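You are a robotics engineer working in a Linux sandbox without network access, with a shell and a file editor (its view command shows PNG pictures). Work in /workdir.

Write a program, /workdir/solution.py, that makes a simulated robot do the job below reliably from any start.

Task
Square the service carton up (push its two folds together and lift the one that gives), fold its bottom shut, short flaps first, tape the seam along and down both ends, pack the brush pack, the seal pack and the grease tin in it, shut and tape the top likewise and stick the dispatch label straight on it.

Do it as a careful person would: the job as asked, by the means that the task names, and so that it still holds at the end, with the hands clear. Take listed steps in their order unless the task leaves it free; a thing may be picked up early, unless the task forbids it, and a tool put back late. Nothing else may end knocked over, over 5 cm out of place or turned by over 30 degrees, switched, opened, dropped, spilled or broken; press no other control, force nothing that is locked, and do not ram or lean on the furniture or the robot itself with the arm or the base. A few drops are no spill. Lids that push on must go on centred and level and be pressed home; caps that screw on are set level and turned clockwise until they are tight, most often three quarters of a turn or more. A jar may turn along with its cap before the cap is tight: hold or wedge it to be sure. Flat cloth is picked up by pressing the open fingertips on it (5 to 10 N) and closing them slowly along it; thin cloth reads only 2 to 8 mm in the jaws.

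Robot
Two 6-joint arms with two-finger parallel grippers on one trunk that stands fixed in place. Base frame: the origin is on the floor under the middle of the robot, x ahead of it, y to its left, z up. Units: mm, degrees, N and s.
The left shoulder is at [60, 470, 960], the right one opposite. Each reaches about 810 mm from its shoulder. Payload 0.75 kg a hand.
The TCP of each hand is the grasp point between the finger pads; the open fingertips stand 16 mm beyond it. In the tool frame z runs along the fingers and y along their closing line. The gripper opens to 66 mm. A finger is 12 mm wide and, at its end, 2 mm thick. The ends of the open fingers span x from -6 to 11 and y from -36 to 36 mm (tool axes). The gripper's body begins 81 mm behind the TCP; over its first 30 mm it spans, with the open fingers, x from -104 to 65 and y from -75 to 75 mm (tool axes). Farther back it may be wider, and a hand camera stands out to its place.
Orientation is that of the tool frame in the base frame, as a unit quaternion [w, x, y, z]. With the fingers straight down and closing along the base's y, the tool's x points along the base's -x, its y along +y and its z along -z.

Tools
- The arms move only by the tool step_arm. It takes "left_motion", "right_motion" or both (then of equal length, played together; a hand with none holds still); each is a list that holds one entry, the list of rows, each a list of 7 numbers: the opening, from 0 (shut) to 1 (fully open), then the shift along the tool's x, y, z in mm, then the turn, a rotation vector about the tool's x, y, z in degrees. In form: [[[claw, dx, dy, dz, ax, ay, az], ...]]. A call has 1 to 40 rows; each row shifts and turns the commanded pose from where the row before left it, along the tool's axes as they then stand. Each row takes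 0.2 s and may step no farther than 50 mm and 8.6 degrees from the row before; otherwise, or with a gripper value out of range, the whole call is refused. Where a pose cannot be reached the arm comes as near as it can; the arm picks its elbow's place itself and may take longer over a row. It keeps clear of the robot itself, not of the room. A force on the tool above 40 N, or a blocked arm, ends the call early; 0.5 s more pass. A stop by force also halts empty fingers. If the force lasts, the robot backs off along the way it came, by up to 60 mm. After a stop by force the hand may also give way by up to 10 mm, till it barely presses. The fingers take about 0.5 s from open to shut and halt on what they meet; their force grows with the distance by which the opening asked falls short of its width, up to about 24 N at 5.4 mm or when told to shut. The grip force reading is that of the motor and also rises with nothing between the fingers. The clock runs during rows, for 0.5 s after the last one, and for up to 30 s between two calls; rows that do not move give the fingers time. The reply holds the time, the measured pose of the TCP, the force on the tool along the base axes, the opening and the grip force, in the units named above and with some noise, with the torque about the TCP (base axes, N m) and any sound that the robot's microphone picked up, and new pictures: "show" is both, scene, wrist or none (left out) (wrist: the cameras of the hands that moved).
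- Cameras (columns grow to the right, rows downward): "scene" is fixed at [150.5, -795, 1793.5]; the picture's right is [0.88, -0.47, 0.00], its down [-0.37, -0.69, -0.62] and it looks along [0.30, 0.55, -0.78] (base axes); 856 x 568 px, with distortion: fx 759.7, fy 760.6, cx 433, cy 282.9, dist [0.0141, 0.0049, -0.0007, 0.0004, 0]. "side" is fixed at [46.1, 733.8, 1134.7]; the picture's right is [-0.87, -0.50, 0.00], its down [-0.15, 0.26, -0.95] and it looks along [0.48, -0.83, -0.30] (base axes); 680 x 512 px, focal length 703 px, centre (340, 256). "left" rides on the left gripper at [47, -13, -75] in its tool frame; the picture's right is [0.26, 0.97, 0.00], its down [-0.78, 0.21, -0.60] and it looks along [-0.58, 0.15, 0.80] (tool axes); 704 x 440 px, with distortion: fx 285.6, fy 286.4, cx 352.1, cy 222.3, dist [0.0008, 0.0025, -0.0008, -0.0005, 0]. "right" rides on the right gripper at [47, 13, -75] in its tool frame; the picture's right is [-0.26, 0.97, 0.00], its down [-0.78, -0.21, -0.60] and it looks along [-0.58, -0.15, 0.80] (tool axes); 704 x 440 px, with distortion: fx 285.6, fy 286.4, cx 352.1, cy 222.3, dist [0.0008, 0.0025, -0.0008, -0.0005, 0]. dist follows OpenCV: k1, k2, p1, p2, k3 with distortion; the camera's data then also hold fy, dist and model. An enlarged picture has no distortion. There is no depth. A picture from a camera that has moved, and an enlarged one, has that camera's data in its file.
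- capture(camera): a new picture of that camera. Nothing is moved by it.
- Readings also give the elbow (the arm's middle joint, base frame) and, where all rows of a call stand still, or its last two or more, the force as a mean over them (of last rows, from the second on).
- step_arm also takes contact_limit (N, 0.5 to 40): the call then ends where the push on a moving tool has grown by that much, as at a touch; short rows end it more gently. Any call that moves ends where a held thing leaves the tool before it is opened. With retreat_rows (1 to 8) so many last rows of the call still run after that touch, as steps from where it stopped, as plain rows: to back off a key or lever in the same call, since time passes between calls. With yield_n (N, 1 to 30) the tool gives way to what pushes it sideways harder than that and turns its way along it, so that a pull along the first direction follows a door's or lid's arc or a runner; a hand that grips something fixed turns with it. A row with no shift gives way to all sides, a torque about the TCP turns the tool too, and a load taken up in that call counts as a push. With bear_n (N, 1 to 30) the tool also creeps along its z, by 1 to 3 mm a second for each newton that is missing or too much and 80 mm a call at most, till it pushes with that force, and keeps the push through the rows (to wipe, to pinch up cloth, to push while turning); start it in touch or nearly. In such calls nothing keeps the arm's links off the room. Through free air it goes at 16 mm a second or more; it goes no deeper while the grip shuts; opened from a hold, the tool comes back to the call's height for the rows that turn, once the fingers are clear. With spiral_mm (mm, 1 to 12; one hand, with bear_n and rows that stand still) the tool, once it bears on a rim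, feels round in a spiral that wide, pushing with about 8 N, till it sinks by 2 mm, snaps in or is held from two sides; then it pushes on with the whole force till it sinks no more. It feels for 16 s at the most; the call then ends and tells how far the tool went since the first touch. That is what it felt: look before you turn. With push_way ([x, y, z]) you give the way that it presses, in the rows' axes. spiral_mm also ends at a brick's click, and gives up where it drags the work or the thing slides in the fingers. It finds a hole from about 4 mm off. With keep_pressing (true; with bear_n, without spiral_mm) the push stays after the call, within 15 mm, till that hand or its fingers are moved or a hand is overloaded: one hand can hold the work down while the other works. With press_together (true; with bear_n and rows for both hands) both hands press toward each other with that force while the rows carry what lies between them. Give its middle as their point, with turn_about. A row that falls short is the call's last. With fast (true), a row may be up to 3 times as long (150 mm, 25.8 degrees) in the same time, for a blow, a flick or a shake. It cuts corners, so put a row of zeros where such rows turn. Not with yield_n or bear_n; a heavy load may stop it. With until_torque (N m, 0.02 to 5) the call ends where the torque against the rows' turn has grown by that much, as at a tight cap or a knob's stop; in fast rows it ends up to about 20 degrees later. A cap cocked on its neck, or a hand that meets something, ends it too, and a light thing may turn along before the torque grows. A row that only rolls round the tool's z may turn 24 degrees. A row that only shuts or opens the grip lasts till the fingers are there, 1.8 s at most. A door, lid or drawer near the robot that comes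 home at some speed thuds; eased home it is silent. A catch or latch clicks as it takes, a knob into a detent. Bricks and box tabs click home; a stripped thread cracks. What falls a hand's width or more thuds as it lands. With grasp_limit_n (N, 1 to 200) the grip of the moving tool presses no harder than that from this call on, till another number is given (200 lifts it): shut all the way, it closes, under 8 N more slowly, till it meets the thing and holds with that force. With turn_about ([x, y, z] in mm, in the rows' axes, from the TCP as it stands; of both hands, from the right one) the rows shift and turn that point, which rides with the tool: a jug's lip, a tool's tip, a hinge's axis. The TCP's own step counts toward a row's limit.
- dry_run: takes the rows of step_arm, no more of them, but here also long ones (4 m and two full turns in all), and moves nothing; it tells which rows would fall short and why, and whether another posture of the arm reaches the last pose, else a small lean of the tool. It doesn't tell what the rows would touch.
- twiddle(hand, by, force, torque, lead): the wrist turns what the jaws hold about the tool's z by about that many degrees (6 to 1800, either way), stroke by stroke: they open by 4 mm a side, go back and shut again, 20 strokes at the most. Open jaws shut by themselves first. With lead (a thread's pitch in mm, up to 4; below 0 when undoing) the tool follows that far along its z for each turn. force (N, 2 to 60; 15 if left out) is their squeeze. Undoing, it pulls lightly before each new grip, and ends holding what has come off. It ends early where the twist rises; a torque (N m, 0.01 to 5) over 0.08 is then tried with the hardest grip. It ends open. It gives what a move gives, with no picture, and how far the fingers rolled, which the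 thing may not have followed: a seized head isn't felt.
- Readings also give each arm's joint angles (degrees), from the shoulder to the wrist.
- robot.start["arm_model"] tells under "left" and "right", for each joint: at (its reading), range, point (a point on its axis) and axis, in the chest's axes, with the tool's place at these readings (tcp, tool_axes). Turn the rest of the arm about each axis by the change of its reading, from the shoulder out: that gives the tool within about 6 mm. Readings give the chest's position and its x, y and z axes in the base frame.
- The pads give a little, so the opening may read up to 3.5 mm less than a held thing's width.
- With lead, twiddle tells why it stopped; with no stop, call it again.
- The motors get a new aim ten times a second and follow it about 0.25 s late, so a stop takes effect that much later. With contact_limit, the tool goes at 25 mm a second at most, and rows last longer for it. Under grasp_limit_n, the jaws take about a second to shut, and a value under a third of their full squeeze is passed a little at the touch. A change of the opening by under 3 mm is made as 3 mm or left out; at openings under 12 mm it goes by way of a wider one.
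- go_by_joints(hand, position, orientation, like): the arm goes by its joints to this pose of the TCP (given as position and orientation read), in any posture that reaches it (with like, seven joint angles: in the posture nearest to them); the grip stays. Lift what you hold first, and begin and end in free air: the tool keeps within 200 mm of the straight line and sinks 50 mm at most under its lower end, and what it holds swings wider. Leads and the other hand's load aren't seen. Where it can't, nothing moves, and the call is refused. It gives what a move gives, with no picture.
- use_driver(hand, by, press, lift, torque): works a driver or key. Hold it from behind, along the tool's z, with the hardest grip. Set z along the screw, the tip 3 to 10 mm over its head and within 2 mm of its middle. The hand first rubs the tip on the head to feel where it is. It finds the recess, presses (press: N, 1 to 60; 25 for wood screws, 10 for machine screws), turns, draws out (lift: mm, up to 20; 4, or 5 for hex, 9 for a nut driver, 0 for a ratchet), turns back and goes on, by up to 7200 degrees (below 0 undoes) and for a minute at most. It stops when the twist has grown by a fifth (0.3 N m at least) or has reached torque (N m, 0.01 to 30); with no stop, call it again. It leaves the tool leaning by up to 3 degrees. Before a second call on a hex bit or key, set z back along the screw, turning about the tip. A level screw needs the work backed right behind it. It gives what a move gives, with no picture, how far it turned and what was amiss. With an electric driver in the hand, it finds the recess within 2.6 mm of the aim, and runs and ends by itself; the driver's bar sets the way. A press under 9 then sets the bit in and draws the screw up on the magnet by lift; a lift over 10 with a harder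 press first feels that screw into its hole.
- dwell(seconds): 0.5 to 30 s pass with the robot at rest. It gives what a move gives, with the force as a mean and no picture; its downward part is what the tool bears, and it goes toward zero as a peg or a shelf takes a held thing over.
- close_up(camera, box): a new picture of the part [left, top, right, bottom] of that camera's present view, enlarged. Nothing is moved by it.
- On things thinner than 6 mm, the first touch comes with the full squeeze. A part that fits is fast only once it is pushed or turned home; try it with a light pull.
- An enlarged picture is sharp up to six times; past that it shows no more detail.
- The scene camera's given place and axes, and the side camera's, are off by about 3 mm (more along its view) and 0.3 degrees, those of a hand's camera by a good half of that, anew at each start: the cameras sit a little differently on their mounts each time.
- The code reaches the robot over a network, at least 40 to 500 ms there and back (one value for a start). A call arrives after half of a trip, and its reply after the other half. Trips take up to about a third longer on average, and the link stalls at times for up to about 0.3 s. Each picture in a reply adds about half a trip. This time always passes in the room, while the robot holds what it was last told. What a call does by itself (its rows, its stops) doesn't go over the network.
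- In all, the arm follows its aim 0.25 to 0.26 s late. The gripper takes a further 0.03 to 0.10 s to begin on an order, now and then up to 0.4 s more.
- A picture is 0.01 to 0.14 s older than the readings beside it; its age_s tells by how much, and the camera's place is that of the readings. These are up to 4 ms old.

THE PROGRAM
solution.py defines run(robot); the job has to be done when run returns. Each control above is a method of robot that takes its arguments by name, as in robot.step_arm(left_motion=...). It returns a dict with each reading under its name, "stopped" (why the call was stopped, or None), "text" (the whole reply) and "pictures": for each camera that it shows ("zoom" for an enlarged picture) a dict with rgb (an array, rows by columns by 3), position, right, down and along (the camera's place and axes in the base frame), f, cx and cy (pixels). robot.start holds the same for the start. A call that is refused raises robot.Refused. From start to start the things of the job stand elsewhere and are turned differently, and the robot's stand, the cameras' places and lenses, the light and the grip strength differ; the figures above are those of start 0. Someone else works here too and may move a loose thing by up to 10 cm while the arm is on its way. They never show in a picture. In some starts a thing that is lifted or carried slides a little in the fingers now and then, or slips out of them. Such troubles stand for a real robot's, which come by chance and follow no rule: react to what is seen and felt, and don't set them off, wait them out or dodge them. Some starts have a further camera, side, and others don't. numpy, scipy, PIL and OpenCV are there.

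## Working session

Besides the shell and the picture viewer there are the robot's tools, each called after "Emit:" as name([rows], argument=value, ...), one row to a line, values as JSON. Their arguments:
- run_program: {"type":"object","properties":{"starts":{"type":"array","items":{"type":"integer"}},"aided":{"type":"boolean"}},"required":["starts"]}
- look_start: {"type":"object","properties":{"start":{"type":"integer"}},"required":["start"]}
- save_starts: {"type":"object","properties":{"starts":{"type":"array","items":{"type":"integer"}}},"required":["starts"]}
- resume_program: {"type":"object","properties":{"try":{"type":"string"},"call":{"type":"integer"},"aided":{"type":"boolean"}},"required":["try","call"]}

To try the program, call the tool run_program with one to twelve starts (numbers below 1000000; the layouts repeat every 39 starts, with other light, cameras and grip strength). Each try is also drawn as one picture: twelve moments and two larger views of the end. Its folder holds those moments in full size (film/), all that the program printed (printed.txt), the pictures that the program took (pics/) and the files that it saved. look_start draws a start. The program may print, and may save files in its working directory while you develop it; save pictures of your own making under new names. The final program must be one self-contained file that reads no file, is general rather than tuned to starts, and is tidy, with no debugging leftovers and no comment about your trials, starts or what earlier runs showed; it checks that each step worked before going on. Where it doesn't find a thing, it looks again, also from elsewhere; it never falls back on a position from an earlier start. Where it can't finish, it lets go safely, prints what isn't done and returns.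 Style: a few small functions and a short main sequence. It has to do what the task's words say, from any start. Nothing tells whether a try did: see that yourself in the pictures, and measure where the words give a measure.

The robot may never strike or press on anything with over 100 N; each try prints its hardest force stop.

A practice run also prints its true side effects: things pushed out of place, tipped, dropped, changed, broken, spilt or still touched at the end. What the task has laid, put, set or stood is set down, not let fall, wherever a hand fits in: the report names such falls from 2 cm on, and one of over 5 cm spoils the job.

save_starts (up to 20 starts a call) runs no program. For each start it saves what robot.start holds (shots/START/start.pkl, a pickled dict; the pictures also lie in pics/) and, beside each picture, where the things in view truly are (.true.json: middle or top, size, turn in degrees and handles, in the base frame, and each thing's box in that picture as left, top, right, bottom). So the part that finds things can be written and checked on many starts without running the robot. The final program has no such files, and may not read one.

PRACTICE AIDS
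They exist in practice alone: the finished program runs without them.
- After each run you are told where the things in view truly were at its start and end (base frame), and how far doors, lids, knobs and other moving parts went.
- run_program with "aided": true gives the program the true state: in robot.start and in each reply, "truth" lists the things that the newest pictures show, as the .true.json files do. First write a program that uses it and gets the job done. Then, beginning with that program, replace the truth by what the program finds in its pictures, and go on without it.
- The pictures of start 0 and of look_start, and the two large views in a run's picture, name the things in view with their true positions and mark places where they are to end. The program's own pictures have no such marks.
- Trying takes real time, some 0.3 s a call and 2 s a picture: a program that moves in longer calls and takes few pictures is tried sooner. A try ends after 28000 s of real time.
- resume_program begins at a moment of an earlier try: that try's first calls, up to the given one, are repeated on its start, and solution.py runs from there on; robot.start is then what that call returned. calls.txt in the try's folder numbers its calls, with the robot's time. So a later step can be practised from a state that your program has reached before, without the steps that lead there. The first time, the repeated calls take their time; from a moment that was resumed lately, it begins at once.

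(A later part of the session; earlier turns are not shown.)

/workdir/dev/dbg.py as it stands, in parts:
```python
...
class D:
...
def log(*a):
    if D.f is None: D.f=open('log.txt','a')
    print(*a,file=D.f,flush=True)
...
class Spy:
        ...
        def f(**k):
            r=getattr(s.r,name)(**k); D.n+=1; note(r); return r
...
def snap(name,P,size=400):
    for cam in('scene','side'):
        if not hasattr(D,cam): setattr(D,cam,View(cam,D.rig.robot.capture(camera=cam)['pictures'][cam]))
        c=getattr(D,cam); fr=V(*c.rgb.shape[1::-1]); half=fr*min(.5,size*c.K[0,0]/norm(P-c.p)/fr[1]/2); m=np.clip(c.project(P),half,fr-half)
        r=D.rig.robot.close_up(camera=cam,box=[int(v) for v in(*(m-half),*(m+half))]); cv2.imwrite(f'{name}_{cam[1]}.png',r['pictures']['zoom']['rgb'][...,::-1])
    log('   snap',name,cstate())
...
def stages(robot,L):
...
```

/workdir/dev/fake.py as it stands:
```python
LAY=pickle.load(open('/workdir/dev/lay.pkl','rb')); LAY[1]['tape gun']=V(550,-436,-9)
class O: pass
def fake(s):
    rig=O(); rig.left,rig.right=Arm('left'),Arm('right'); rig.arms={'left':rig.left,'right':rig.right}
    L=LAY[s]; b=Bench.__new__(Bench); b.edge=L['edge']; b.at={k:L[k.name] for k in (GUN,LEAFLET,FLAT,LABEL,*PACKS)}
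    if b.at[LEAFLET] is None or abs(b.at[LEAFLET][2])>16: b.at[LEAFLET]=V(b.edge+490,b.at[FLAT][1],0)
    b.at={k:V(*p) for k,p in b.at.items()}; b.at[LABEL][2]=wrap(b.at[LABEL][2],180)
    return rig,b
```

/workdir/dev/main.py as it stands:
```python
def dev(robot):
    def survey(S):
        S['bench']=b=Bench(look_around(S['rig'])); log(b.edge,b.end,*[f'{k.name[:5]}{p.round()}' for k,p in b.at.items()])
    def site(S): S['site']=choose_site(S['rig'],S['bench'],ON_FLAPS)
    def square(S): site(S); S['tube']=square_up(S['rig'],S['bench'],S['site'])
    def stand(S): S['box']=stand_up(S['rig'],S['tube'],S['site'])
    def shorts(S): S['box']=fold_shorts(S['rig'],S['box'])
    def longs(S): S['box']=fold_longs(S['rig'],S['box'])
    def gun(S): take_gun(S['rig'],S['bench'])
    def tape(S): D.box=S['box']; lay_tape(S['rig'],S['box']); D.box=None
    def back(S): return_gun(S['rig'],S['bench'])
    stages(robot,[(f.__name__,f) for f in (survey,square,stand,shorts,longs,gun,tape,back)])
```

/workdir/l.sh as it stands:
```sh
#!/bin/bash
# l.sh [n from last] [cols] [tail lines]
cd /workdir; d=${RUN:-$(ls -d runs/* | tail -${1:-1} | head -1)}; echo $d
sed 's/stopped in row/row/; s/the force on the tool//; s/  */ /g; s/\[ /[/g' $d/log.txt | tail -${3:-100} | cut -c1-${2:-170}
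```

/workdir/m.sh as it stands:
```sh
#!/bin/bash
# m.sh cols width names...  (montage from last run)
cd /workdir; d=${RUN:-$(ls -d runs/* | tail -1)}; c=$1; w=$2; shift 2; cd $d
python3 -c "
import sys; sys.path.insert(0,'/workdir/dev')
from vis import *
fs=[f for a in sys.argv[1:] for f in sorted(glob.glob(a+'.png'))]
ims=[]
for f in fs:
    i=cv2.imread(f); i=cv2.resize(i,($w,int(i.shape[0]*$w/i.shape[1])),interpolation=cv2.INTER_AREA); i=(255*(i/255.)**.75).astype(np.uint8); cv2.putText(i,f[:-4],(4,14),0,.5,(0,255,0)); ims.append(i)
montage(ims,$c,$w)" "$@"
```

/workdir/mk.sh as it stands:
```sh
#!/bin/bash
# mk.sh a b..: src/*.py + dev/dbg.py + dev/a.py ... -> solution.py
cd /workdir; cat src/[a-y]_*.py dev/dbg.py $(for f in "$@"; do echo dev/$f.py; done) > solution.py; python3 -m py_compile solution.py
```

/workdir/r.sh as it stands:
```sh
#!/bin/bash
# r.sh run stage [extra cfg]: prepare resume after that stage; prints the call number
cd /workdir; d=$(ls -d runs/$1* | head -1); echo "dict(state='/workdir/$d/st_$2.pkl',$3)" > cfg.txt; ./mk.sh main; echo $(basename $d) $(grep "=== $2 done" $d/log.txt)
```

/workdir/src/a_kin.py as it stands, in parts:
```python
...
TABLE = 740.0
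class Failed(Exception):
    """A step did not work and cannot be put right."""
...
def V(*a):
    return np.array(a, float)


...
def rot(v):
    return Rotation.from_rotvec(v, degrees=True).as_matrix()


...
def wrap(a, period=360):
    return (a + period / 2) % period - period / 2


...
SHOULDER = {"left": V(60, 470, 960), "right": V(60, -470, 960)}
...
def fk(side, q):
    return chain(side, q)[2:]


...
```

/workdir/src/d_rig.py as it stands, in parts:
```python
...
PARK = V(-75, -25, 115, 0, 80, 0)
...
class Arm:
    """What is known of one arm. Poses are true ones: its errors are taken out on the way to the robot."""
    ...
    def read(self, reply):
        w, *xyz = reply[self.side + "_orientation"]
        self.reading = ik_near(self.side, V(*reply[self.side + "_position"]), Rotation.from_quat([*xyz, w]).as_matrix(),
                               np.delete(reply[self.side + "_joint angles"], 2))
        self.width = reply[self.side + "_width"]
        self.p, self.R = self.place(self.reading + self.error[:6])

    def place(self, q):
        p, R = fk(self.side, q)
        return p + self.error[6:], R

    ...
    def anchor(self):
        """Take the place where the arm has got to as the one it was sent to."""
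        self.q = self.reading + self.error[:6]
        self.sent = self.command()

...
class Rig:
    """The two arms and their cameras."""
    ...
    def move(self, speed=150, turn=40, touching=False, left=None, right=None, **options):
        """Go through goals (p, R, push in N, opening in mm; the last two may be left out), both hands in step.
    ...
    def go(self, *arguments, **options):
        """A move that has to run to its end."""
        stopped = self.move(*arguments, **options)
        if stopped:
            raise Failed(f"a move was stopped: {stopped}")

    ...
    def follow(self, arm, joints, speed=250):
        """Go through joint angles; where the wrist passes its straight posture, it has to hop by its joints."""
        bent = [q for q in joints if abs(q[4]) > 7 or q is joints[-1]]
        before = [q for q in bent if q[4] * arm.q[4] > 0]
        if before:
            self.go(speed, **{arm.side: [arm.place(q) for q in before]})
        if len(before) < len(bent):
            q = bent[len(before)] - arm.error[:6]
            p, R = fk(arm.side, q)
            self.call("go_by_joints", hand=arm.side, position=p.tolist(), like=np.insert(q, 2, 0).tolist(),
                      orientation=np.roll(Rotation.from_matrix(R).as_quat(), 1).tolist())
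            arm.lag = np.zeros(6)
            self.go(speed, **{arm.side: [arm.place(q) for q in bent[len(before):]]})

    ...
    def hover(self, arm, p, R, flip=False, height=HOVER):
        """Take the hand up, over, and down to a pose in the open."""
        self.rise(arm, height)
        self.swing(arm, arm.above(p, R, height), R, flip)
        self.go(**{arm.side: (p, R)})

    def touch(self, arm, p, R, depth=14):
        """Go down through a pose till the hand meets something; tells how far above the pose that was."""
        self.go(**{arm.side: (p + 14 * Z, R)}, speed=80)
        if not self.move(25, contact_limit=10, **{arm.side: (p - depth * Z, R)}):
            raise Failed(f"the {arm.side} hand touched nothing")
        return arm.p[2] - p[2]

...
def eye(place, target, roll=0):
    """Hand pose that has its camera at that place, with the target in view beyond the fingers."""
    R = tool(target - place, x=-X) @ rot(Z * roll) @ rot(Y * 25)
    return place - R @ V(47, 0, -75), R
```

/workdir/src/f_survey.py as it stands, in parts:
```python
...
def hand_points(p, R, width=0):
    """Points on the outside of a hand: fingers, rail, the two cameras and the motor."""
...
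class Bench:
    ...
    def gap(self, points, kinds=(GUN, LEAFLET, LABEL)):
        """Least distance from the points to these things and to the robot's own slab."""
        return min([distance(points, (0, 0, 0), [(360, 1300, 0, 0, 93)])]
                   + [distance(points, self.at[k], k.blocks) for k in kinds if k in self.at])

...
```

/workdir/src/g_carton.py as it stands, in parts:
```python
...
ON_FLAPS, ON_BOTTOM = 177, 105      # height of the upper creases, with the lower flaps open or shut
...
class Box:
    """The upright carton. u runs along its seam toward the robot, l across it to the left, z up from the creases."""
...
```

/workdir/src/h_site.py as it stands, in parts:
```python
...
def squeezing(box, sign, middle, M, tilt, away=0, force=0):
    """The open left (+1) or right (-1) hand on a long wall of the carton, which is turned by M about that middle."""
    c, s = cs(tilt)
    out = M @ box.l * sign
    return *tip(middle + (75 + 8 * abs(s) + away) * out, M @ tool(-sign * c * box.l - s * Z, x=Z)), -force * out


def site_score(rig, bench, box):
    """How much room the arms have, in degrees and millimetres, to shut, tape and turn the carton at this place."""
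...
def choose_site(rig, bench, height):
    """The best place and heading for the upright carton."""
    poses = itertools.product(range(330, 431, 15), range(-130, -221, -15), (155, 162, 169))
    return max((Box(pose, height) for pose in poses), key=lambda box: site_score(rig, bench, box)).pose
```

```bash
cd /workdir && cat > dev/dry.py <<'E'
# offline ideal rig: exec after off.py and fake.py
class Dry(Rig):
    def __init__(s):
        s.heard=''; s.arms={k:Arm(k) for k in SHOULDER}; s.left,s.right=s.arms['left'],s.arms['right']; s.reply={'text':''}; s.trace=[]
        for a in s.arms.values():
            a.reading=PARK.copy(); a.p,a.R=a.place(PARK); a.anchor(); a.width=66
            def row(p,R,push,a=a,f=a.row):
                r=f(p,R,push); s.trace.append((a.side,a.q.copy(),a.opening)); return r
            a.row=row
    def call(s,name,**k):
        if name=='go_by_joints': s.arms[k['hand']].q=np.delete(k['like'],2)
        for a in s.arms.values(): a.reading=a.q.copy(); a.p,a.R=a.place(a.q)
        return 'touch' if 'contact_limit' in k else None
    def view(s,arm): return None
    def overview(s,*a): return None
    def report(s,bench=None):
        o=''
        for side in SHOULDER:
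            Q=np.array([q for h,q,_ in s.trace if h==side])
            if len(Q):
                o+=f" {side[0].upper()} slack{min(map(slack,Q)):.0f} j5min{np.abs(Q[:,4]).min():.0f} step{np.abs(np.diff(Q,axis=0)).max():.0f}"
                if bench: o+=f" gap{min(bench.gap(hand_points(*fk(side,q),w)) for h,q,w in s.trace[::2] if h==side):.0f}"
        s.trace=[]; return o
E
cat > src/l_turn.py <<'E'
# ---------------------------------------------------------------- turning over and opening the top

def carry(rig, box, site, roll=0):
    """Take the carton between the open hands and set it down at the site, rolled over toward the robot if asked."""
    start, goal, yaw = V(*box.pose[:2], TABLE + 90), V(*site[:2], TABLE + 90), wrap(site[2] - box.heading)
    upright = rot(box.l * (0 if box.height == ON_FLAPS else 180))

    def hands(k, lift, away=0, force=0):
        M = rot(Z * yaw * k) @ rot(box.l * -roll * k) @ upright
        tilt = np.interp(roll * k, (0, 45, 135, 180), (40, 32, 0, -40)) * upright[2, 2]
        middle = start + k * (goal - start) + lift * Z
        return [squeezing(box, sign, middle, M, tilt, away, force) for sign in (1, -1)]

    def both(speed, *poses):
        left, right = zip(*poses)
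        rig.go(speed, 30, left=list(left), right=list(right))

    for arm, pose in zip(rig.arms.values(), hands(0, 20, 45)):
        arm.opening = 66
        rig.hover(arm, *pose[:2])
    both(40, hands(0, 0, 25), hands(0, 0), hands(0, 0, 0, 15))
    steps = np.linspace(0, 1, 19)
    both(80, *[hands(k, 35 + roll / 3 * min(1, 6 * k, 6 - 6 * k), 0, 15) for k in steps])
    both(30, hands(1, 0, 0, 15))
    both(40, hands(1, 0), hands(1, 5, 25), hands(1, 40, 55))
    return look_at_box(rig, Box(site, ON_BOTTOM), rig.left, rig.right)
E
cat > /tmp/t.py <<'E'
for f in('off','fake','dry'): exec(open(f'/workdir/dev/{f}.py').read())
look_at_box=lambda rig,box,*a:box
S={}
for s in range(39):
    r,b=fake(s); a=choose_site(r,b,ON_FLAPS); c=choose_site(r,b,ON_BOTTOM); S[s]=a,c
    rig=Dry()
    try: carry(rig,Box(a,ON_FLAPS),c,180); e=''
    except Failed as x: e=x
    print(s,a,c,f'{site_score(r,b,Box(a,ON_FLAPS)):.0f} {site_score(r,b,Box(c,ON_BOTTOM)):.0f}',rig.report(b),e)
pickle.dump(S,open('/workdir/dev/sites.pkl','wb'))
E
time python3 /tmp/t.py
```

```text
0 [ 390. -130.  162.] [ 405. -130.  169.] 13 16  L slack17 j5min35 step12 gap22 R slack21 j5min29 step13 gap85 
1 [ 360. -130.  169.] [ 360. -130.  162.] 23 16  L slack21 j5min29 step13 gap54 R slack21 j5min32 step13 gap99 
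2 [ 345. -145.  169.] [ 330. -130.  169.] 26 16  L slack26 j5min25 step15 gap46 R slack19 j5min33 step12 gap55 
3 [ 390. -145.  169.] [ 405. -130.  169.] 9 16  L slack20 j5min28 step14 gap55 R slack29 j5min36 step12 gap104 
4 [ 390. -145.  169.] [ 405. -130.  169.] 9 15  L slack20 j5min28 step14 gap62 R slack29 j5min36 step12 gap104 
5 [ 405. -190.  169.] [ 405. -145.  169.] 4 16  L slack11 j5min26 step15 gap2 R slack29 j5min42 step11 gap134 
6 [ 330. -190.  169.] [ 330. -190.  162.] 11 11  L slack17 j5min22 step16 gap29 R slack12 j5min39 step12 gap43 
7 [ 375. -205.  162.] [ 405. -175.  169.] -6 14  L slack5 j5min30 step14 gap49 R slack20 j5min38 step11 gap71 
8 [ 405. -160.  162.] [ 405. -175.  169.] 9 14  L slack9 j5min34 step12 gap23 R slack26 j5min33 step12 gap116 
9 [ 360. -145.  169.] [ 360. -130.  162.] 23 16  L slack21 j5min28 step14 gap87 R slack21 j5min33 step13 gap64 
10 [ 345. -130.  169.] [ 360. -190.  169.] 8 12  L slack18 j5min26 step14 gap16 R slack19 j5min33 step12 gap90 
11 [ 405. -175.  169.] [ 405. -130.  169.] 4 16  L slack14 j5min27 step14 gap22 R slack29 j5min40 step11 gap72 
12 [ 360. -130.  169.] [ 360. -145.  169.] 21 16  L slack24 j5min27 step14 gap23 R slack23 j5min33 step12 gap99 
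13 [ 405. -130.  162.] [ 405. -145.  169.] 15 16  L slack15 j5min36 step12 gap28 R slack24 j5min29 step12 gap116 
14 [ 390. -130.  162.] [ 390. -145.  169.] 13 13  L slack17 j5min35 step12 gap32 R slack21 j5min29 step13 gap85 
15 [ 405. -130.  162.] [ 405. -130.  169.] 15 16  L slack15 j5min36 step12 gap8 R slack23 j5min29 step13 gap113 
16 [ 390. -145.  169.] [ 405. -130.  169.] 9 15  L slack20 j5min28 step14 gap62 R slack29 j5min36 step12 gap104 
17 [ 360. -190.  169.] [ 360. -130.  169.] 17 16  L slack18 j5min23 step16 gap7 R slack20 j5min40 step11 gap99 
18 [ 360. -130.  169.] [ 345. -130.  162.] 25 16  L slack23 j5min29 step13 gap28 R slack20 j5min31 step13 gap99 
19 [ 345. -160.  169.] [ 360. -160.  162.] 5 11  L slack17 j5min26 step15 gap12 R slack17 j5min35 step12 gap90 
20 [ 405. -130.  162.] [ 405. -130.  169.] 15 16  L slack15 j5min36 step12 gap34 R slack23 j5min29 step13 gap116 
21 [ 345. -175.  169.] [ 330. -130.  169.] 22 16  L slack22 j5min23 step16 gap14 R slack17 j5min37 step12 gap90 
22 [ 360. -130.  169.] [ 345. -130.  162.] 26 16  L slack23 j5min29 step13 gap40 R slack20 j5min31 step13 gap99 
23 [ 345. -130.  169.] [ 345. -205.  162.] 3 12  L slack12 j5min27 step14 gap10 R slack16 j5min32 step12 gap90 
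24 [ 345. -175.  169.] [ 330. -130.  169.] 20 16  L slack22 j5min23 step16 gap10 R slack17 j5min37 step12 gap90 
25 [ 345. -130.  169.] [ 360. -175.  169.] 12 16  L slack20 j5min26 step14 gap22 R slack20 j5min33 step12 gap90 
26 [ 405. -130.  162.] [ 405. -130.  169.] 15 16  L slack15 j5min36 step12 gap45 R slack23 j5min29 step13 gap116 
27 [ 405. -145.  162.] [ 405. -145.  169.] 12 16  L slack12 j5min35 step12 gap83 R slack27 j5min31 step12 gap100 
28 [ 390. -130.  162.] [ 405. -130.  169.] 9 16  L slack17 j5min35 step12 gap35 R slack21 j5min29 step13 gap85 
29 [ 360. -145.  169.] [ 360. -130.  162.] 23 16  L slack21 j5min28 step14 gap87 R slack21 j5min33 step13 gap64 
30 [ 405. -130.  162.] [ 405. -130.  169.] 13 16  L slack15 j5min36 step12 gap14 R slack23 j5min29 step13 gap116 
31 [ 345. -205.  169.] [ 360. -160.  169.] 8 16  L slack18 j5min21 step17 gap49 R slack17 j5min43 step11 gap62 
32 [ 405. -160.  162.] [ 405. -130.  169.] 9 16  L slack9 j5min35 step12 gap2 R slack27 j5min32 step12 gap116 
33 [ 390. -145.  169.] [ 390. -160.  162.] 8 11  L slack11 j5min29 step13 gap56 R slack25 j5min35 step12 gap90 
34 [ 405. -190.  169.] [ 405. -145.  169.] 4 16  L slack11 j5min26 step15 gap2 R slack29 j5min42 step11 gap134 
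35 [ 360. -190.  169.] [ 360. -130.  169.] 17 16  L slack18 j5min23 step16 gap7 R slack20 j5min40 step11 gap99 
36 [ 330. -190.  169.] [ 330. -130.  169.] 18 16  L slack22 j5min21 step17 gap22 R slack15 j5min39 step12 gap48 
37 [ 345. -130.  155.] [ 360. -190.  162.] -6 12  L slack18 j5min39 step11 gap2 R slack-2 j5min21 step17 gap43 the right arm cannot reach [ 307. -228.  930.]
38 [ 360. -190.  169.] [ 360. -130.  169.] 17 16  L slack18 j5min23 step16 gap7 R slack20 j5min40 step11 gap97 
real	0m19.493s
user	0m19.381s
sys	0m0.071s
```

```bash
cd /workdir && python3 - <<'E'
s=open('src/l_turn.py').read()
s=s.replace("hands(0, 20, 45)","hands(0, 45, 35)").replace("both(40, hands(0, 0, 25), hands(0, 0),","both(40, hands(0, 10, 20), hands(0, 0),").replace("hands(1, 5, 25), hands(1, 40, 55)","hands(1, 10, 20), hands(1, 45, 40)")
open('src/l_turn.py','w').write(s)
s=open('dev/main.py').read()
s=s.replace("    stages(robot","    def flip(S): S['site']=choose_site(S['rig'],S['bench'],ON_BOTTOM); S['box']=carry(S['rig'],S['box'],S['site'],180)\n    stages(robot").replace("tape,back)","tape,back,flip)")
open('dev/main.py','w').write(s)
E
./r.sh 072 back "stop='flip',snap=('flip',)"
```

```text
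072_start1 === back done call=259 t=787
```

Emit:
resume_program(try="072_start1", call=259, aided=true)

```text
start 1: the program ran to its end; ended at 824 s after 10 calls; force stops 1, the hardest at 52 N; side effects: none; picture: runs/075_start1/film.png
truly, at the start (base frame, mm): service carton middle [435.0, -66.0, 742.0], turned -100.0 degrees; brush pack middle [335.0, 120.0, 755.0], turned 16.0 degrees; service carton inside top [391.0, -59.0, 818.0], turned -100.0 degrees; seal pack middle [433.0, 399.0, 753.0], turned -142.0 degrees; grease tin middle [553.0, 334.0, 757.0], turned 23.0 degrees; dispatch label middle [525.0, 218.0, 815.0], turned -91.0 degrees; label feeder middle [551.0, 217.0, 777.0], turned -91.0 degrees; service carton front bottom flap middle [348.0, -51.0, 742.0], turned to 0.0 degrees (shut 90.0, open 0.0); service carton back bottom flap middle [322.0, -199.0, 751.0], turned to 0.0 degrees (shut 90.0, open 0.0); service carton left bottom flap middle [358.0, -17.0, 748.0], turned to 0.0 degrees (shut 90.0, open 0.0); service carton back wall middle [410.0, -214.0, 751.0], turned to 178.0 degrees (shut 90.0, open 0.0); service carton left wall middle [441.0, -32.0, 748.0], turned to 2.0 degrees (shut 90.0, open 0.0); service carton right bottom flap middle [320.0, -234.0, 744.0], turned to -0.0 degrees (shut 90.0, open 0.0); service carton right wall middle [404.0, -249.0, 744.0], turned to 2.0 degrees (shut 90.0, open 0.0); service carton front top flap middle [523.0, -81.0, 742.0], turned to 0.0 degrees (shut 90.0, open 0.0); service carton left top flap middle [525.0, -46.0, 748.0], turned to 0.0 degrees (shut 90.0, open 0.0)
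truly, at the end (base frame, mm): service carton middle [438.0, -66.0, 866.0], turned 161.0 degrees; brush pack middle [376.0, 275.0, 755.0], turned 1.0 degrees; service carton inside top [413.0, -139.0, 911.0], turned 161.0 degrees; seal pack middle [433.0, 399.0, 753.0], turned -142.0 degrees; grease tin middle [553.0, 334.0, 757.0], turned 23.0 degrees; dispatch label middle [525.0, 218.0, 815.0], turned -91.0 degrees; service carton back bottom flap middle [398.0, -174.0, 917.0], turned to 90.2 degrees (shut 90.0, open 0.0); service carton front bottom flap middle [425.0, -102.0, 917.0], turned to 90.3 degrees (shut 90.0, open 0.0); service carton back wall middle [386.0, -211.0, 866.0], turned to 91.1 degrees (shut 90.0, open 0.0); service carton right bottom flap middle [342.0, -115.0, 913.0], turned to 90.0 degrees (shut 90.0, open 0.0); service carton right wall middle [306.0, -102.0, 866.0], turned to 88.9 degrees (shut 90.0, open 0.0); service carton left bottom flap middle [482.0, -161.0, 913.0], turned to 90.0 degrees (shut 90.0, open 0.0); service carton back top flap middle [386.0, -211.0, 778.0], turned to -0.6 degrees (shut 90.0, open 0.0); service carton front top flap middle [438.0, -66.0, 778.0], turned to 0.8 degrees (shut 90.0, open 0.0); service carton right top flap middle [306.0, -102.0, 782.0], turned to 0.0 degrees (shut 90.0, open 0.0); service carton left wall middle [518.0, -174.0, 866.0], turned to 88.9 degrees (shut 90.0, open 0.0)
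truly, parts that move: service carton front bottom flap turns from 90 (shut) to 0 (open) degrees: 0 at the start, 0 to 90.4 on the way, 90.3 at the end; service carton back bottom flap turns from 90 (shut) to 0 (open) degrees: 0 at the start, 0 to 90.4 on the way, 90.2 at the end; service carton left bottom flap turns from 90 (shut) to 0 (open) degrees: 0 at the start, 0 to 91 on the way, 90 at the end; service carton back wall turns from 90 (shut) to 0 (open) degrees: 178 at the start, 91.1 to 178 on the way, 91.1 at the end; service carton left wall turns from 90 (shut) to 0 (open) degrees: 2 at the start, 2 to 88.9 on the way, 88.9 at the end; service carton right bottom flap turns from 90 (shut) to 0 (open) degrees: -0 at the start, -0 to 91.1 on the way, 90 at the end; service carton right wall turns from 90 (shut) to 0 (open) degrees: 2 at the start, 2 to 88.9 on the way, 88.9 at the end; service carton front top flap turns from 90 (shut) to 0 (open) degrees: 0 at the start, 0 to 4.1 on the way, 0.8 at the end
EXC Failed('a move was stopped: stopped in row 3 (right hand): the force on the tool passed its limit at 52 N (the readings are from after the stop); the
```

```bash
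cd /workdir && ./l.sh 1 210 30; ./m.sh 2 600 'flip_*'
```

```text
runs/075_start1
 > choose_site [360. -130. 162.] score 16 
#260 carry:1311 L[376 -81 1042] e[0 1 -8] F[-6 9 -4] w66 c[393, -70, 866] y168 t90 W89 B90,90,90,90 T.,.,1,0
#263 carry:1311 L[407 -22 891] e[0 -2 7] F[2 -2 3] w66 c[393, -70, 866] y168 t90 W89 B90,90,90,90 T0,0,1,.
#266 carry:1311 R[355 -272 886] e[1 0 2] F[1 -1 4] w66 c[393, -70, 866] y168 t90 W89 B90,90,90,90 T0,.,1,0
#267 both:1307 L[407 -52 840] e[8 2 1] F[-5 29 2] w66 R[364 -240 837] e[3 -2 -2] F[-8 -24 2] w66 c[391, -70, 866] y168 t90 W89 B90,90,90,90 T0,.,1,0
#269 both:1307 L[404 -37 926] e[15 7 49] F[-10 6 1] w66 R[344 -213 920] e[12 4 43] F[-2 0 2] w66 STOP row 3 (right hand): passed its limit at 52 N (the reading c[438, -66, 866] y161 t90 W89 B90,90,90,90 T.,0,1,
EXC Failed('a move was stopped: row 3 (right hand): passed its limit at 52 N (the readings are from after the stop); the commanded pose is now the measured one') [('stages', 1447), ('flip', 1461), ('carry', 131Traceback (most recent call last):
  File "<string>", line 8, in <module>
    montage(ims,2,600)
    ~~~~~~~^^^^^^^^^^^
  File "/workdir/dev/vis.py", line 37, in montage
    w=w or ims[0].shape[1]; h=max(int(i.shape[0]*w/i.shape[1]) for i in ims)
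                              ~~~^^^^^^^^^^^^^^^^^^^^^^^^^^^^^^^^^^^^^^^^^^^
ValueError: max() iterable argument is empty
```

View /tmp/m.png

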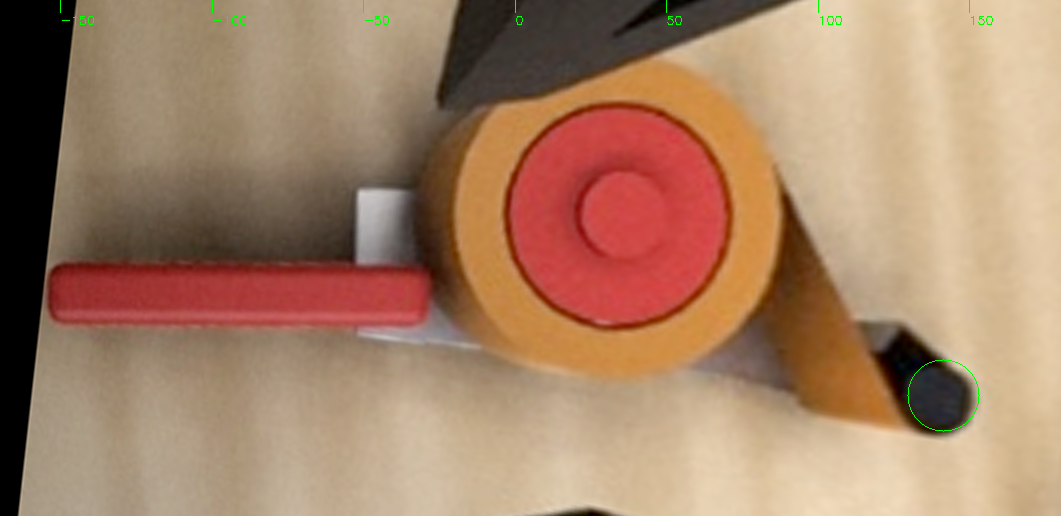

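View /workdir/runs/075_start1/film.png

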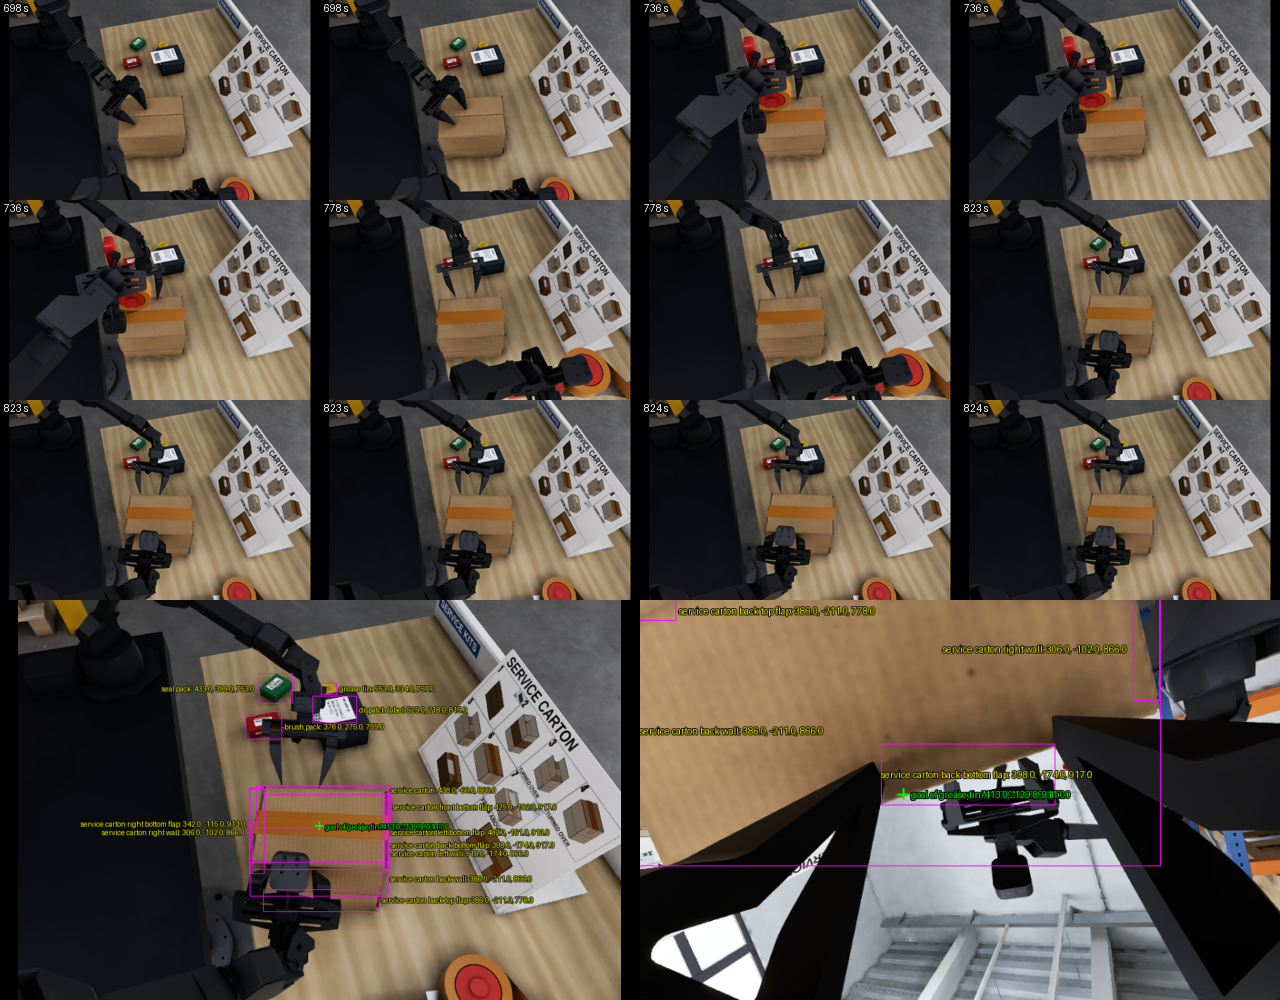

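```bash
cd /workdir && tail -12 runs/075_start1/calls.txt | cut -c1-200; ls runs/075_start1/film; grep -n "search\|=== " runs/072_start1/log.txt | tail -8 | cut -c1-200
```

```text
258 785.3 s step_arm
259 786.9 s step_arm
260 788.3 s step_arm
261 797.0 s step_arm
262 800.0 s step_arm
263 801.9 s step_arm
264 804.2 s step_arm
265 809.6 s step_arm
266 811.4 s step_arm
267 814.6 s step_arm
268 823.2 s step_arm
269 824.4 s step_arm
00_698s.png
01_698s.png
02_736s.png
03_736s.png
04_736s.png
05_778s.png
06_778s.png
07_823s.png
08_823s.png
09_823s.png
10_824s.png
11_824s.png
10:  > search [ 382. -144.  170.   87.   81.   53.   84.   -6.] share 0.68 true [ 381. -145.  169.] c[399, -70, 866] y169 t90 W87 B89,85,53,-4 T.,0,1,2 
17:  > search [ 380. -146.  168.   89.   87.   49.   86.   56.] share 0.72 true [ 378.5 -144.   168. ] c[396, -69, 866] y168 t90 W88 B88,88,52,53 T0,0,1,1 
24:=== longs done call=217 t=681
32:=== gun done call=231 t=700
52:=== tape done call=252 t=769
58:=== back done call=259 t=787
```

```bash
cd /workdir && cat > dev/x1.py <<'E'
_go=Rig.go
def go2(s,*a,**k):
    if isinstance(k.get('left'),list) and len(k['left'])==19:
        for i in range(0,19,2):
            _go(s,*a,left=k['left'][i:i+2],right=k['right'][i:i+2])
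            if i in(2,6): snap(f'f{i}',V(380,-140,900),450)
            if i==8: raise Failed('enough')
    else: _go(s,*a,**k)
Rig.go=go2
E
./mk.sh x1 main
```

```text
(no output)
```

Emit:
resume_program(try="072_start1", call=259, aided=true)

```text
start 1: the program ran to its end; ended at 823 s after 19 calls; force stops 0; side effects: sk carton is still touched; sk carton back is still touched; picture: runs/076_start1/film.png
truly, at the start (base frame, mm): service carton middle [435.0, -66.0, 742.0], turned -100.0 degrees; brush pack middle [335.0, 120.0, 755.0], turned 16.0 degrees; service carton inside top [391.0, -59.0, 818.0], turned -100.0 degrees; seal pack middle [433.0, 399.0, 753.0], turned -142.0 degrees; grease tin middle [553.0, 334.0, 757.0], turned 23.0 degrees; dispatch label middle [525.0, 218.0, 815.0], turned -91.0 degrees; label feeder middle [551.0, 217.0, 777.0], turned -91.0 degrees; service carton front bottom flap middle [348.0, -51.0, 742.0], turned to 0.0 degrees (shut 90.0, open 0.0); service carton back bottom flap middle [322.0, -199.0, 751.0], turned to 0.0 degrees (shut 90.0, open 0.0); service carton left bottom flap middle [358.0, -17.0, 748.0], turned to 0.0 degrees (shut 90.0, open 0.0); service carton back wall middle [410.0, -214.0, 751.0], turned to 178.0 degrees (shut 90.0, open 0.0); service carton left wall middle [441.0, -32.0, 748.0], turned to 2.0 degrees (shut 90.0, open 0.0); service carton right bottom flap middle [320.0, -234.0, 744.0], turned to -0.0 degrees (shut 90.0, open 0.0); service carton right wall middle [404.0, -249.0, 744.0], turned to 2.0 degrees (shut 90.0, open 0.0); service carton front top flap middle [523.0, -81.0, 742.0], turned to 0.0 degrees (shut 90.0, open 0.0); service carton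 left top flap middle [525.0, -46.0, 748.0], turned to 0.0 degrees (shut 90.0, open 0.0)
truly, at the end (base frame, mm): service carton middle [414.0, -70.0, 866.0], turned 161.0 degrees; brush pack middle [376.0, 275.0, 755.0], turned 1.0 degrees; service carton inside top [389.0, -142.0, 911.0], turned 161.0 degrees; seal pack middle [433.0, 399.0, 753.0], turned -142.0 degrees; grease tin middle [553.0, 334.0, 757.0], turned 23.0 degrees; dispatch label middle [525.0, 218.0, 815.0], turned -91.0 degrees; service carton back bottom flap middle [374.0, -178.0, 917.0], turned to 90.2 degrees (shut 90.0, open 0.0); service carton front bottom flap middle [401.0, -106.0, 917.0], turned to 90.3 degrees (shut 90.0, open 0.0); service carton back wall middle [361.0, -214.0, 866.0], turned to 91.1 degrees (shut 90.0, open 0.0); service carton right bottom flap middle [318.0, -119.0, 913.0], turned to 90.0 degrees (shut 90.0, open 0.0); service carton left bottom flap middle [457.0, -165.0, 913.0], turned to 90.0 degrees (shut 90.0, open 0.0); service carton right wall middle [282.0, -106.0, 866.0], turned to 88.9 degrees (shut 90.0, open 0.0); service carton back top flap middle [361.0, -214.0, 778.0], turned to -0.1 degrees (shut 90.0, open 0.0); service carton front top flap middle [414.0, -70.0, 778.0], turned to 0.1 degrees (shut 90.0, open 0.0); service carton left wall middle [493.0, -178.0, 866.0], turned to 88.9 degrees (shut 90.0, open 0.0); service carton right top flap middle [282.0, -106.0, 782.0], turned to 0.0 degrees (shut 90.0, open 0.0)
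truly, parts that move: service carton front bottom flap turns from 90 (shut) to 0 (open) degrees: 0 at the start, 0 to 90.3 on the way, 90.3 at the end; service carton back bottom flap turns from 90 (shut) to 0 (open) degrees: 0 at the start, 0 to 90.3 on the way, 90.2 at the end; service carton left bottom flap turns from 90 (shut) to 0 (open) degrees: 0 at the start, 0 to 90 on the way, 90 at the end; service carton back wall turns from 90 (shut) to 0 (open) degrees: 178 at the start, 91.1 to 178 on the way, 91.1 at the end; service carton left wall turns from 90 (shut) to 0 (open) degrees: 2 at the start, 2 to 88.9 on the way, 88.9 at the end; service carton right bottom flap turns from 90 (shut) to 0 (open) degrees: -0 at the start, -0 to 90 on the way, 90 at the end; service carton right wall turns from 90 (shut) to 0 (open) degrees: 2 at the start, 2 to 88.9 on the way, 88.9 at the end; service carton front top flap turns from 90 (shut) to 0 (open) degrees: 0 at the start, 0 to 0.9 on the way, 0.1 at the end
EXC Failed('enough')
```

```bash
cd /workdir && ./l.sh 1 210 10; ./m.sh 2 600 'f?_*'
```

```text
runs/076_start1
#266 go2:1457 R[356 -271 886] e[1 1 2] F[2 -1 3] w66 c[393, -70, 866] y168 t90 W89 B90,90,90,90 T0,.,1,0
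#267 go2:1457 L[407 -52 840] e[7 3 1] F[0 26 3] w66 R[363 -240 837] e[2 -2 -1] F[-9 -23 2] w66 c[391, -70, 866] y168 t90 W89 B90,90,90,90 T0,.,1,0
#268 go2:1454 L[403 -50 886] e[6 4 -7] F[14 10 -3] w66 R[358 -237 894] e[0 -1 0] F[2 -16 -3] w66 c[391, -69, 866] y168 t88 W89 B90,90,90,90 T0,.,0,0
#269 go2:1454 L[399 -48 926] e[5 3 -6] F[14 11 -3] w66 R[351 -233 931] e[-2 1 0] F[4 -17 -3] w66 c[392, -69, 866] y165 t89 W89 B90,90,90,90 T0,.,0,0
 snap f2 c[392, -69, 866] y165 t89 W89 B90,90,90,90 T0,.,0,0
#274 go2:1454 L[397 -48 932] e[5 2 3] F[8 18 3] w66 R[348 -234 927] e[0 -2 -2] F[-3 -22 5] w66 c[392, -69, 867] y164 t90 W89 B90,90,90,90 T0,.,0,0
#275 go2:1454 L[400 -45 935] e[8 3 8] F[-2 29 6] w65 R[346 -230 929] e[0 -1 2] F[-6 -18 9] w65 c[402, -68, 866] y163 t90 W89 B90,90,90,90 T.,0,0,0
 snap f6 c[402, -68, 866] y163 t90 W89 B90,90,90,90 T.,0,0,0
#278 go2:1454 L[404 -43 937] e[12 4 12] F[-2 28 8] w65 R[344 -228 929] e[1 0 4] F[-15 -23 12] w64 c[414, -70, 866] y161 t90 W89 B90,90,90,90 T.,0,0,0
EXC Failed('enough') [('stages', 1447), ('flip', 1470), ('carry', 1314), ('both', 1307), ('go2', 1456)]
```

View /tmp/m.png

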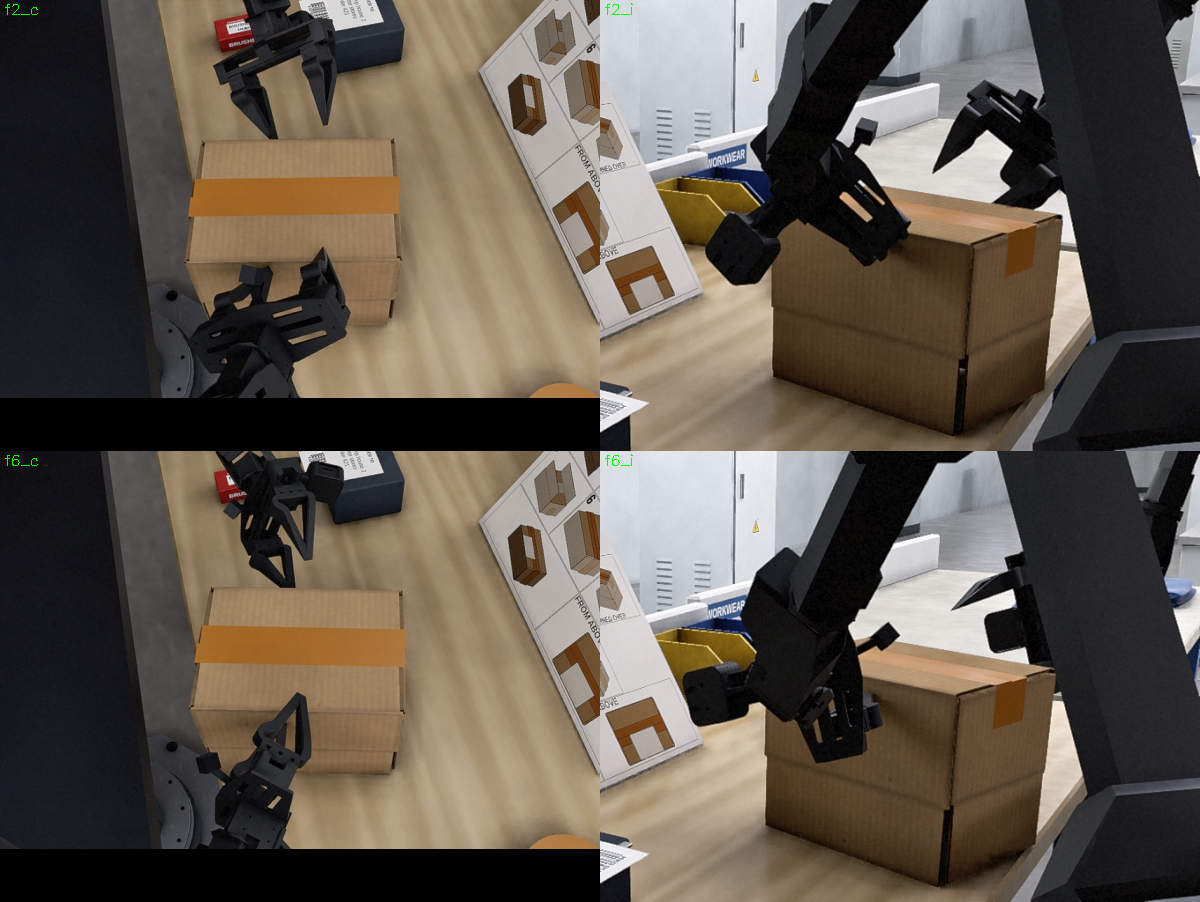

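```bash
cd /workdir && cat > dev/x1.py <<'E'
def carry(rig, box, site, roll=0):
    start = V(*box.pose[:2], TABLE + 95)
    def hands(lift, away=0, force=0):
        return [squeezing(box, sign, start + lift * Z, np.eye(3), 40, away+3, force) for sign in (1, -1)]
    def both(speed, *poses, **k):
        left, right = zip(*poses)
        rig.move(speed, 30, left=list(left), right=list(right), **k); D.c=''
        rig.call("dwell",seconds=.5); log('    z',D.truth.get('carton',{}).get('centre'),D.truth.get('back wall',{}).get('centre'),rig.reply['text'][:0])
    for arm, pose in zip(rig.arms.values(), hands(45, 35)):
        arm.opening = 66
        rig.hover(arm, *pose[:2])
    for f in (24,):
        both(40, hands(10, 20), hands(0), hands(0, 0, f))
        both(30, hands(10, 0, f)); both(30, hands(30, 0, f)); both(30, hands(0, 0, f)); both(30, hands(0), hands(0,10))
    both(40, hands(0,1))
    for h in (0,10,30,0): both(30, hands(h,0), touching=True, bear_n=15, press_together=True); log(rig.reply['text'][:300].replace('\n',' '))
    both(40, hands(0,15))
    raise Failed('enough')
E
./mk.sh x1 main
```

```text
(no output)
```

Emit:
resume_program(try="072_start1", call=259, aided=true)

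```text
start 1: the program ran to its end; ended at 842 s after 29 calls; force stops 0; side effects: sk carton is still touched; sk carton back is still touched; picture: runs/077_start1/film.png
truly, at the start (base frame, mm): service carton middle [435.0, -66.0, 742.0], turned -100.0 degrees; brush pack middle [335.0, 120.0, 755.0], turned 16.0 degrees; service carton inside top [391.0, -59.0, 818.0], turned -100.0 degrees; seal pack middle [433.0, 399.0, 753.0], turned -142.0 degrees; grease tin middle [553.0, 334.0, 757.0], turned 23.0 degrees; dispatch label middle [525.0, 218.0, 815.0], turned -91.0 degrees; label feeder middle [551.0, 217.0, 777.0], turned -91.0 degrees; service carton front bottom flap middle [348.0, -51.0, 742.0], turned to 0.0 degrees (shut 90.0, open 0.0); service carton back bottom flap middle [322.0, -199.0, 751.0], turned to 0.0 degrees (shut 90.0, open 0.0); service carton left bottom flap middle [358.0, -17.0, 748.0], turned to 0.0 degrees (shut 90.0, open 0.0); service carton back wall middle [410.0, -214.0, 751.0], turned to 178.0 degrees (shut 90.0, open 0.0); service carton left wall middle [441.0, -32.0, 748.0], turned to 2.0 degrees (shut 90.0, open 0.0); service carton right bottom flap middle [320.0, -234.0, 744.0], turned to -0.0 degrees (shut 90.0, open 0.0); service carton right wall middle [404.0, -249.0, 744.0], turned to 2.0 degrees (shut 90.0, open 0.0); service carton front top flap middle [523.0, -81.0, 742.0], turned to 0.0 degrees (shut 90.0, open 0.0); service carton left top flap middle [525.0, -46.0, 748.0], turned to 0.0 degrees (shut 90.0, open 0.0)
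truly, at the end (base frame, mm): service carton middle [390.0, -75.0, 866.0], turned 168.0 degrees; brush pack middle [376.0, 275.0, 755.0], turned 1.0 degrees; service carton inside top [375.0, -150.0, 911.0], turned 168.0 degrees; seal pack middle [433.0, 399.0, 753.0], turned -142.0 degrees; grease tin middle [553.0, 334.0, 757.0], turned 23.0 degrees; dispatch label middle [525.0, 218.0, 815.0], turned -91.0 degrees; service carton back wall middle [357.0, -225.0, 866.0], turned to 91.1 degrees (shut 90.0, open 0.0); service carton front top flap middle [390.0, -75.0, 778.0], turned to 0.1 degrees (shut 90.0, open 0.0); service carton back top flap middle [357.0, -225.0, 778.0], turned to 0.1 degrees (shut 90.0, open 0.0); service carton back bottom flap middle [365.0, -187.0, 917.0], turned to 90.2 degrees (shut 90.0, open 0.0); service carton front bottom flap middle [383.0, -112.0, 917.0], turned to 90.2 degrees (shut 90.0, open 0.0); service carton right bottom flap middle [301.0, -135.0, 913.0], turned to 89.9 degrees (shut 90.0, open 0.0); service carton left bottom flap middle [446.0, -164.0, 913.0], turned to 89.9 degrees (shut 90.0, open 0.0); service carton right wall middle [264.0, -127.0, 866.0], turned to 88.9 degrees (shut 90.0, open 0.0); service carton left wall middle [483.0, -172.0, 866.0], turned to 88.9 degrees (shut 90.0, open 0.0); service carton right top flap middle [264.0, -127.0, 782.0], turned to 0.0 degrees (shut 90.0, open 0.0)
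truly, parts that move: service carton front bottom flap turns from 90 (shut) to 0 (open) degrees: 0 at the start, 0 to 90.3 on the way, 90.2 at the end; service carton back bottom flap turns from 90 (shut) to 0 (open) degrees: 0 at the start, 0 to 90.3 on the way, 90.2 at the end; service carton left bottom flap turns from 90 (shut) to 0 (open) degrees: 0 at the start, 0 to 90 on the way, 89.9 at the end; service carton back wall turns from 90 (shut) to 0 (open) degrees: 178 at the start, 91.1 to 178 on the way, 91.1 at the end; service carton left wall turns from 90 (shut) to 0 (open) degrees: 2 at the start, 2 to 88.9 on the way, 88.9 at the end; service carton right bottom flap turns from 90 (shut) to 0 (open) degrees: -0 at the start, -0 to 90 on the way, 89.9 at the end; service carton right wall turns from 90 (shut) to 0 (open) degrees: 2 at the start, 2 to 88.9 on the way, 88.9 at the end; service carton front top flap turns from 90 (shut) to 0 (open) degrees: 0 at the start, 0 to 0.9 on the way, 0.1 at the end
EXC Failed('enough')
```

```bash
cd /workdir && ./l.sh 1 260 30
```

```text
runs/077_start1
#260 carry:1460 L[376 -81 1042] e[0 1 -8] F[-6 9 -4] w66 c[393, -70, 866] y168 t90 W89 B90,90,90,90 T.,.,1,0
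#263 carry:1460 L[407 -19 896] e[0 -2 7] F[2 -2 3] w66 c[393, -70, 866] y168 t90 W89 B90,90,90,90 T0,0,1,.
#266 carry:1460 R[354 -274 891] e[0 1 2] F[1 0 3] w66 c[393, -70, 866] y168 t90 W89 B90,90,90,90 T0,.,1,0
#267 both:1456 L[403 -52 846] e[3 0 2] F[-2 34 3] w66 R[364 -241 844] e[3 0 0] F[-7 -27 1] w66 c[391, -71, 866] y168 t90 W89 B90,90,90,90 T0,.,1,0
 z [391.0, -70.0, 866.0] [357.0, -220.0, 866.0] 
#269 both:1456 L[401 -50 846] e[1 1 -8] F[5 26 -6] w66 R[362 -239 855] e[1 2 1] F[-6 -24 -5] w66 c[391, -69, 866] y168 t88 W89 B90,90,90,90 T0,.,0,0
 z [391.0, -68.0, 866.0] [358.0, -218.0, 873.0] 
#271 both:1456 L[402 -50 861] e[2 2 -12] F[4 26 -6] w66 R[361 -237 878] e[0 3 4] F[-6 -24 -4] w66 c[391, -68, 866] y169 t85 W89 B90,90,90,90 T0,.,0,0
 z [391.0, -68.0, 866.0] [358.0, -218.0, 879.0] 
#273 both:1456 L[405 -50 848] e[5 1 4] F[9 24 1] w66 R[360 -238 846] e[-1 3 2] F[-4 -25 4] w66 c[391, -69, 866] y169 t90 W89 B90,90,90,90 T0,.,0,0
 z [391.0, -69.0, 866.0] [358.0, -219.0, 866.0] 
#275 both:1456 L[404 -41 839] e[2 1 -4] F[9 -8 -5] w66 R[359 -251 843] e[0 0 -1] F[5 2 -5] w66 c[391, -71, 866] y168 t90 W89 B90,90,90,90 T0,.,0,0
 z [391.0, -71.0, 866.0] [357.0, -221.0, 866.0] 
#277 both:1456 L[401 -52 852] e[1 -2 8] F[-8 10 1] w66 R[362 -243 844] e[2 -1 0] F[-5 -3 3] w66 c[391, -72, 866] y168 t90 W89 B90,90,90,90 T0,.,0,0
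 z [392.0, -72.0, 866.0] [357.0, -222.0, 866.0] 
#279 both:1456 L[405 -52 848] e[5 0 4] F[-7 16 2] w66 R[365 -241 842] e[4 -1 -2] F[-7 -12 3] w66 c[392, -71, 866] y168 t90 W89 B90,90,90,90 T0,.,0,0
 z [392.0, -71.0, 866.0] [357.0, -220.0, 866.0] 
time_s: 831.6 left_position: [403.6, -51.3, 848.8] left_orientation: [-0.332, -0.56, 0.713, -0.261] left_wrist_force: [-6.0, 15.3, 2.0] left_mean force: [-6.98, 15.9, 1.86] left_moment: [-0.05, 0.1, -0.11] left_width: 66.1 left_grasp_force: 0.0 left_joint angl
#281 both:1456 L[408 -51 850] e[8 0 -3] F[-1 14 -4] w66 R[367 -240 850] e[6 1 -3] F[-3 -14 -5] w66 c[392, -69, 866] y168 t90 W89 B90,90,90,90 T0,.,0,0
 z [392.0, -69.0, 866.0] [357.0, -219.0, 866.0] 
time_s: 833.7 left_position: [407.4, -50.8, 851.7] left_orientation: [-0.327, -0.564, 0.713, -0.258] left_wrist_force: [0.8, 13.1, -3.3] left_mean force: [-0.2, 13.94, -3.74] left_moment: [-0.07, -0.09, -0.05] left_width: 66.1 left_grasp_force: 0.1 left_joint 
#283 both:1456 L[416 -49 858] e[16 2 -16] F[3 20 -5] w66 R[369 -236 869] e[8 5 -4] F[-5 -20 -5] w66 c[393, -65, 866] y168 t88 W89 B90,90,90,90 T0,.,0,0
 z [393.0, -65.0, 866.0] [359.0, -214.0, 874.0] 
time_s: 836.2 left_position: [414.8, -48.6, 859.1] left_orientation: [-0.319, -0.568, 0.716, -0.253] left_wrist_force: [2.6, 20.5, -5.8] left_mean force: [1.94, 20.2, -6.22] left_moment: [-0.1, -0.1, -0.24] left_width: 66.1 left_grasp_force: 0.0 left_joint ang
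#285 both:1456 L[422 -50 839] e[22 2 -5] F[7 19 3] w66 R[369 -236 839] e[8 5 -5] F[-2 -23 3] w66 c[393, -65, 866] y168 t90 W89 B90,90,90,90 T0,.,0,0
 z [393.0, -65.0, 866.0] [358.0, -215.0, 866.0] 
time_s: 839.2 left_position: [420.1, -49.3, 839.0] left_orientation: [-0.313, -0.565, 0.716, -0.265] left_wrist_force: [6.8, 19.9, 2.2] left_mean force: [7.37, 19.17, 2.57] left_moment: [0.23, 0.04, -0.93] left_width: 65.9 left_grasp_force: 0.0 left_joint angl
#287 both:1456 L[387 -52 845] e[-17 -15 1] F[9 -6 -4] w66 R[357 -244 850] e[-1 12 7] F[4 0 -5] w66 c[391, -74, 866] y168 t90 W89 B90,90,90,90 T.,0,0,0
 z [390.0, -75.0, 866.0] [357.0, -225.0, 866.0] 
EXC Failed('enough') [('stages', 1447), ('flip', 1479), ('carry', 1467)]
```

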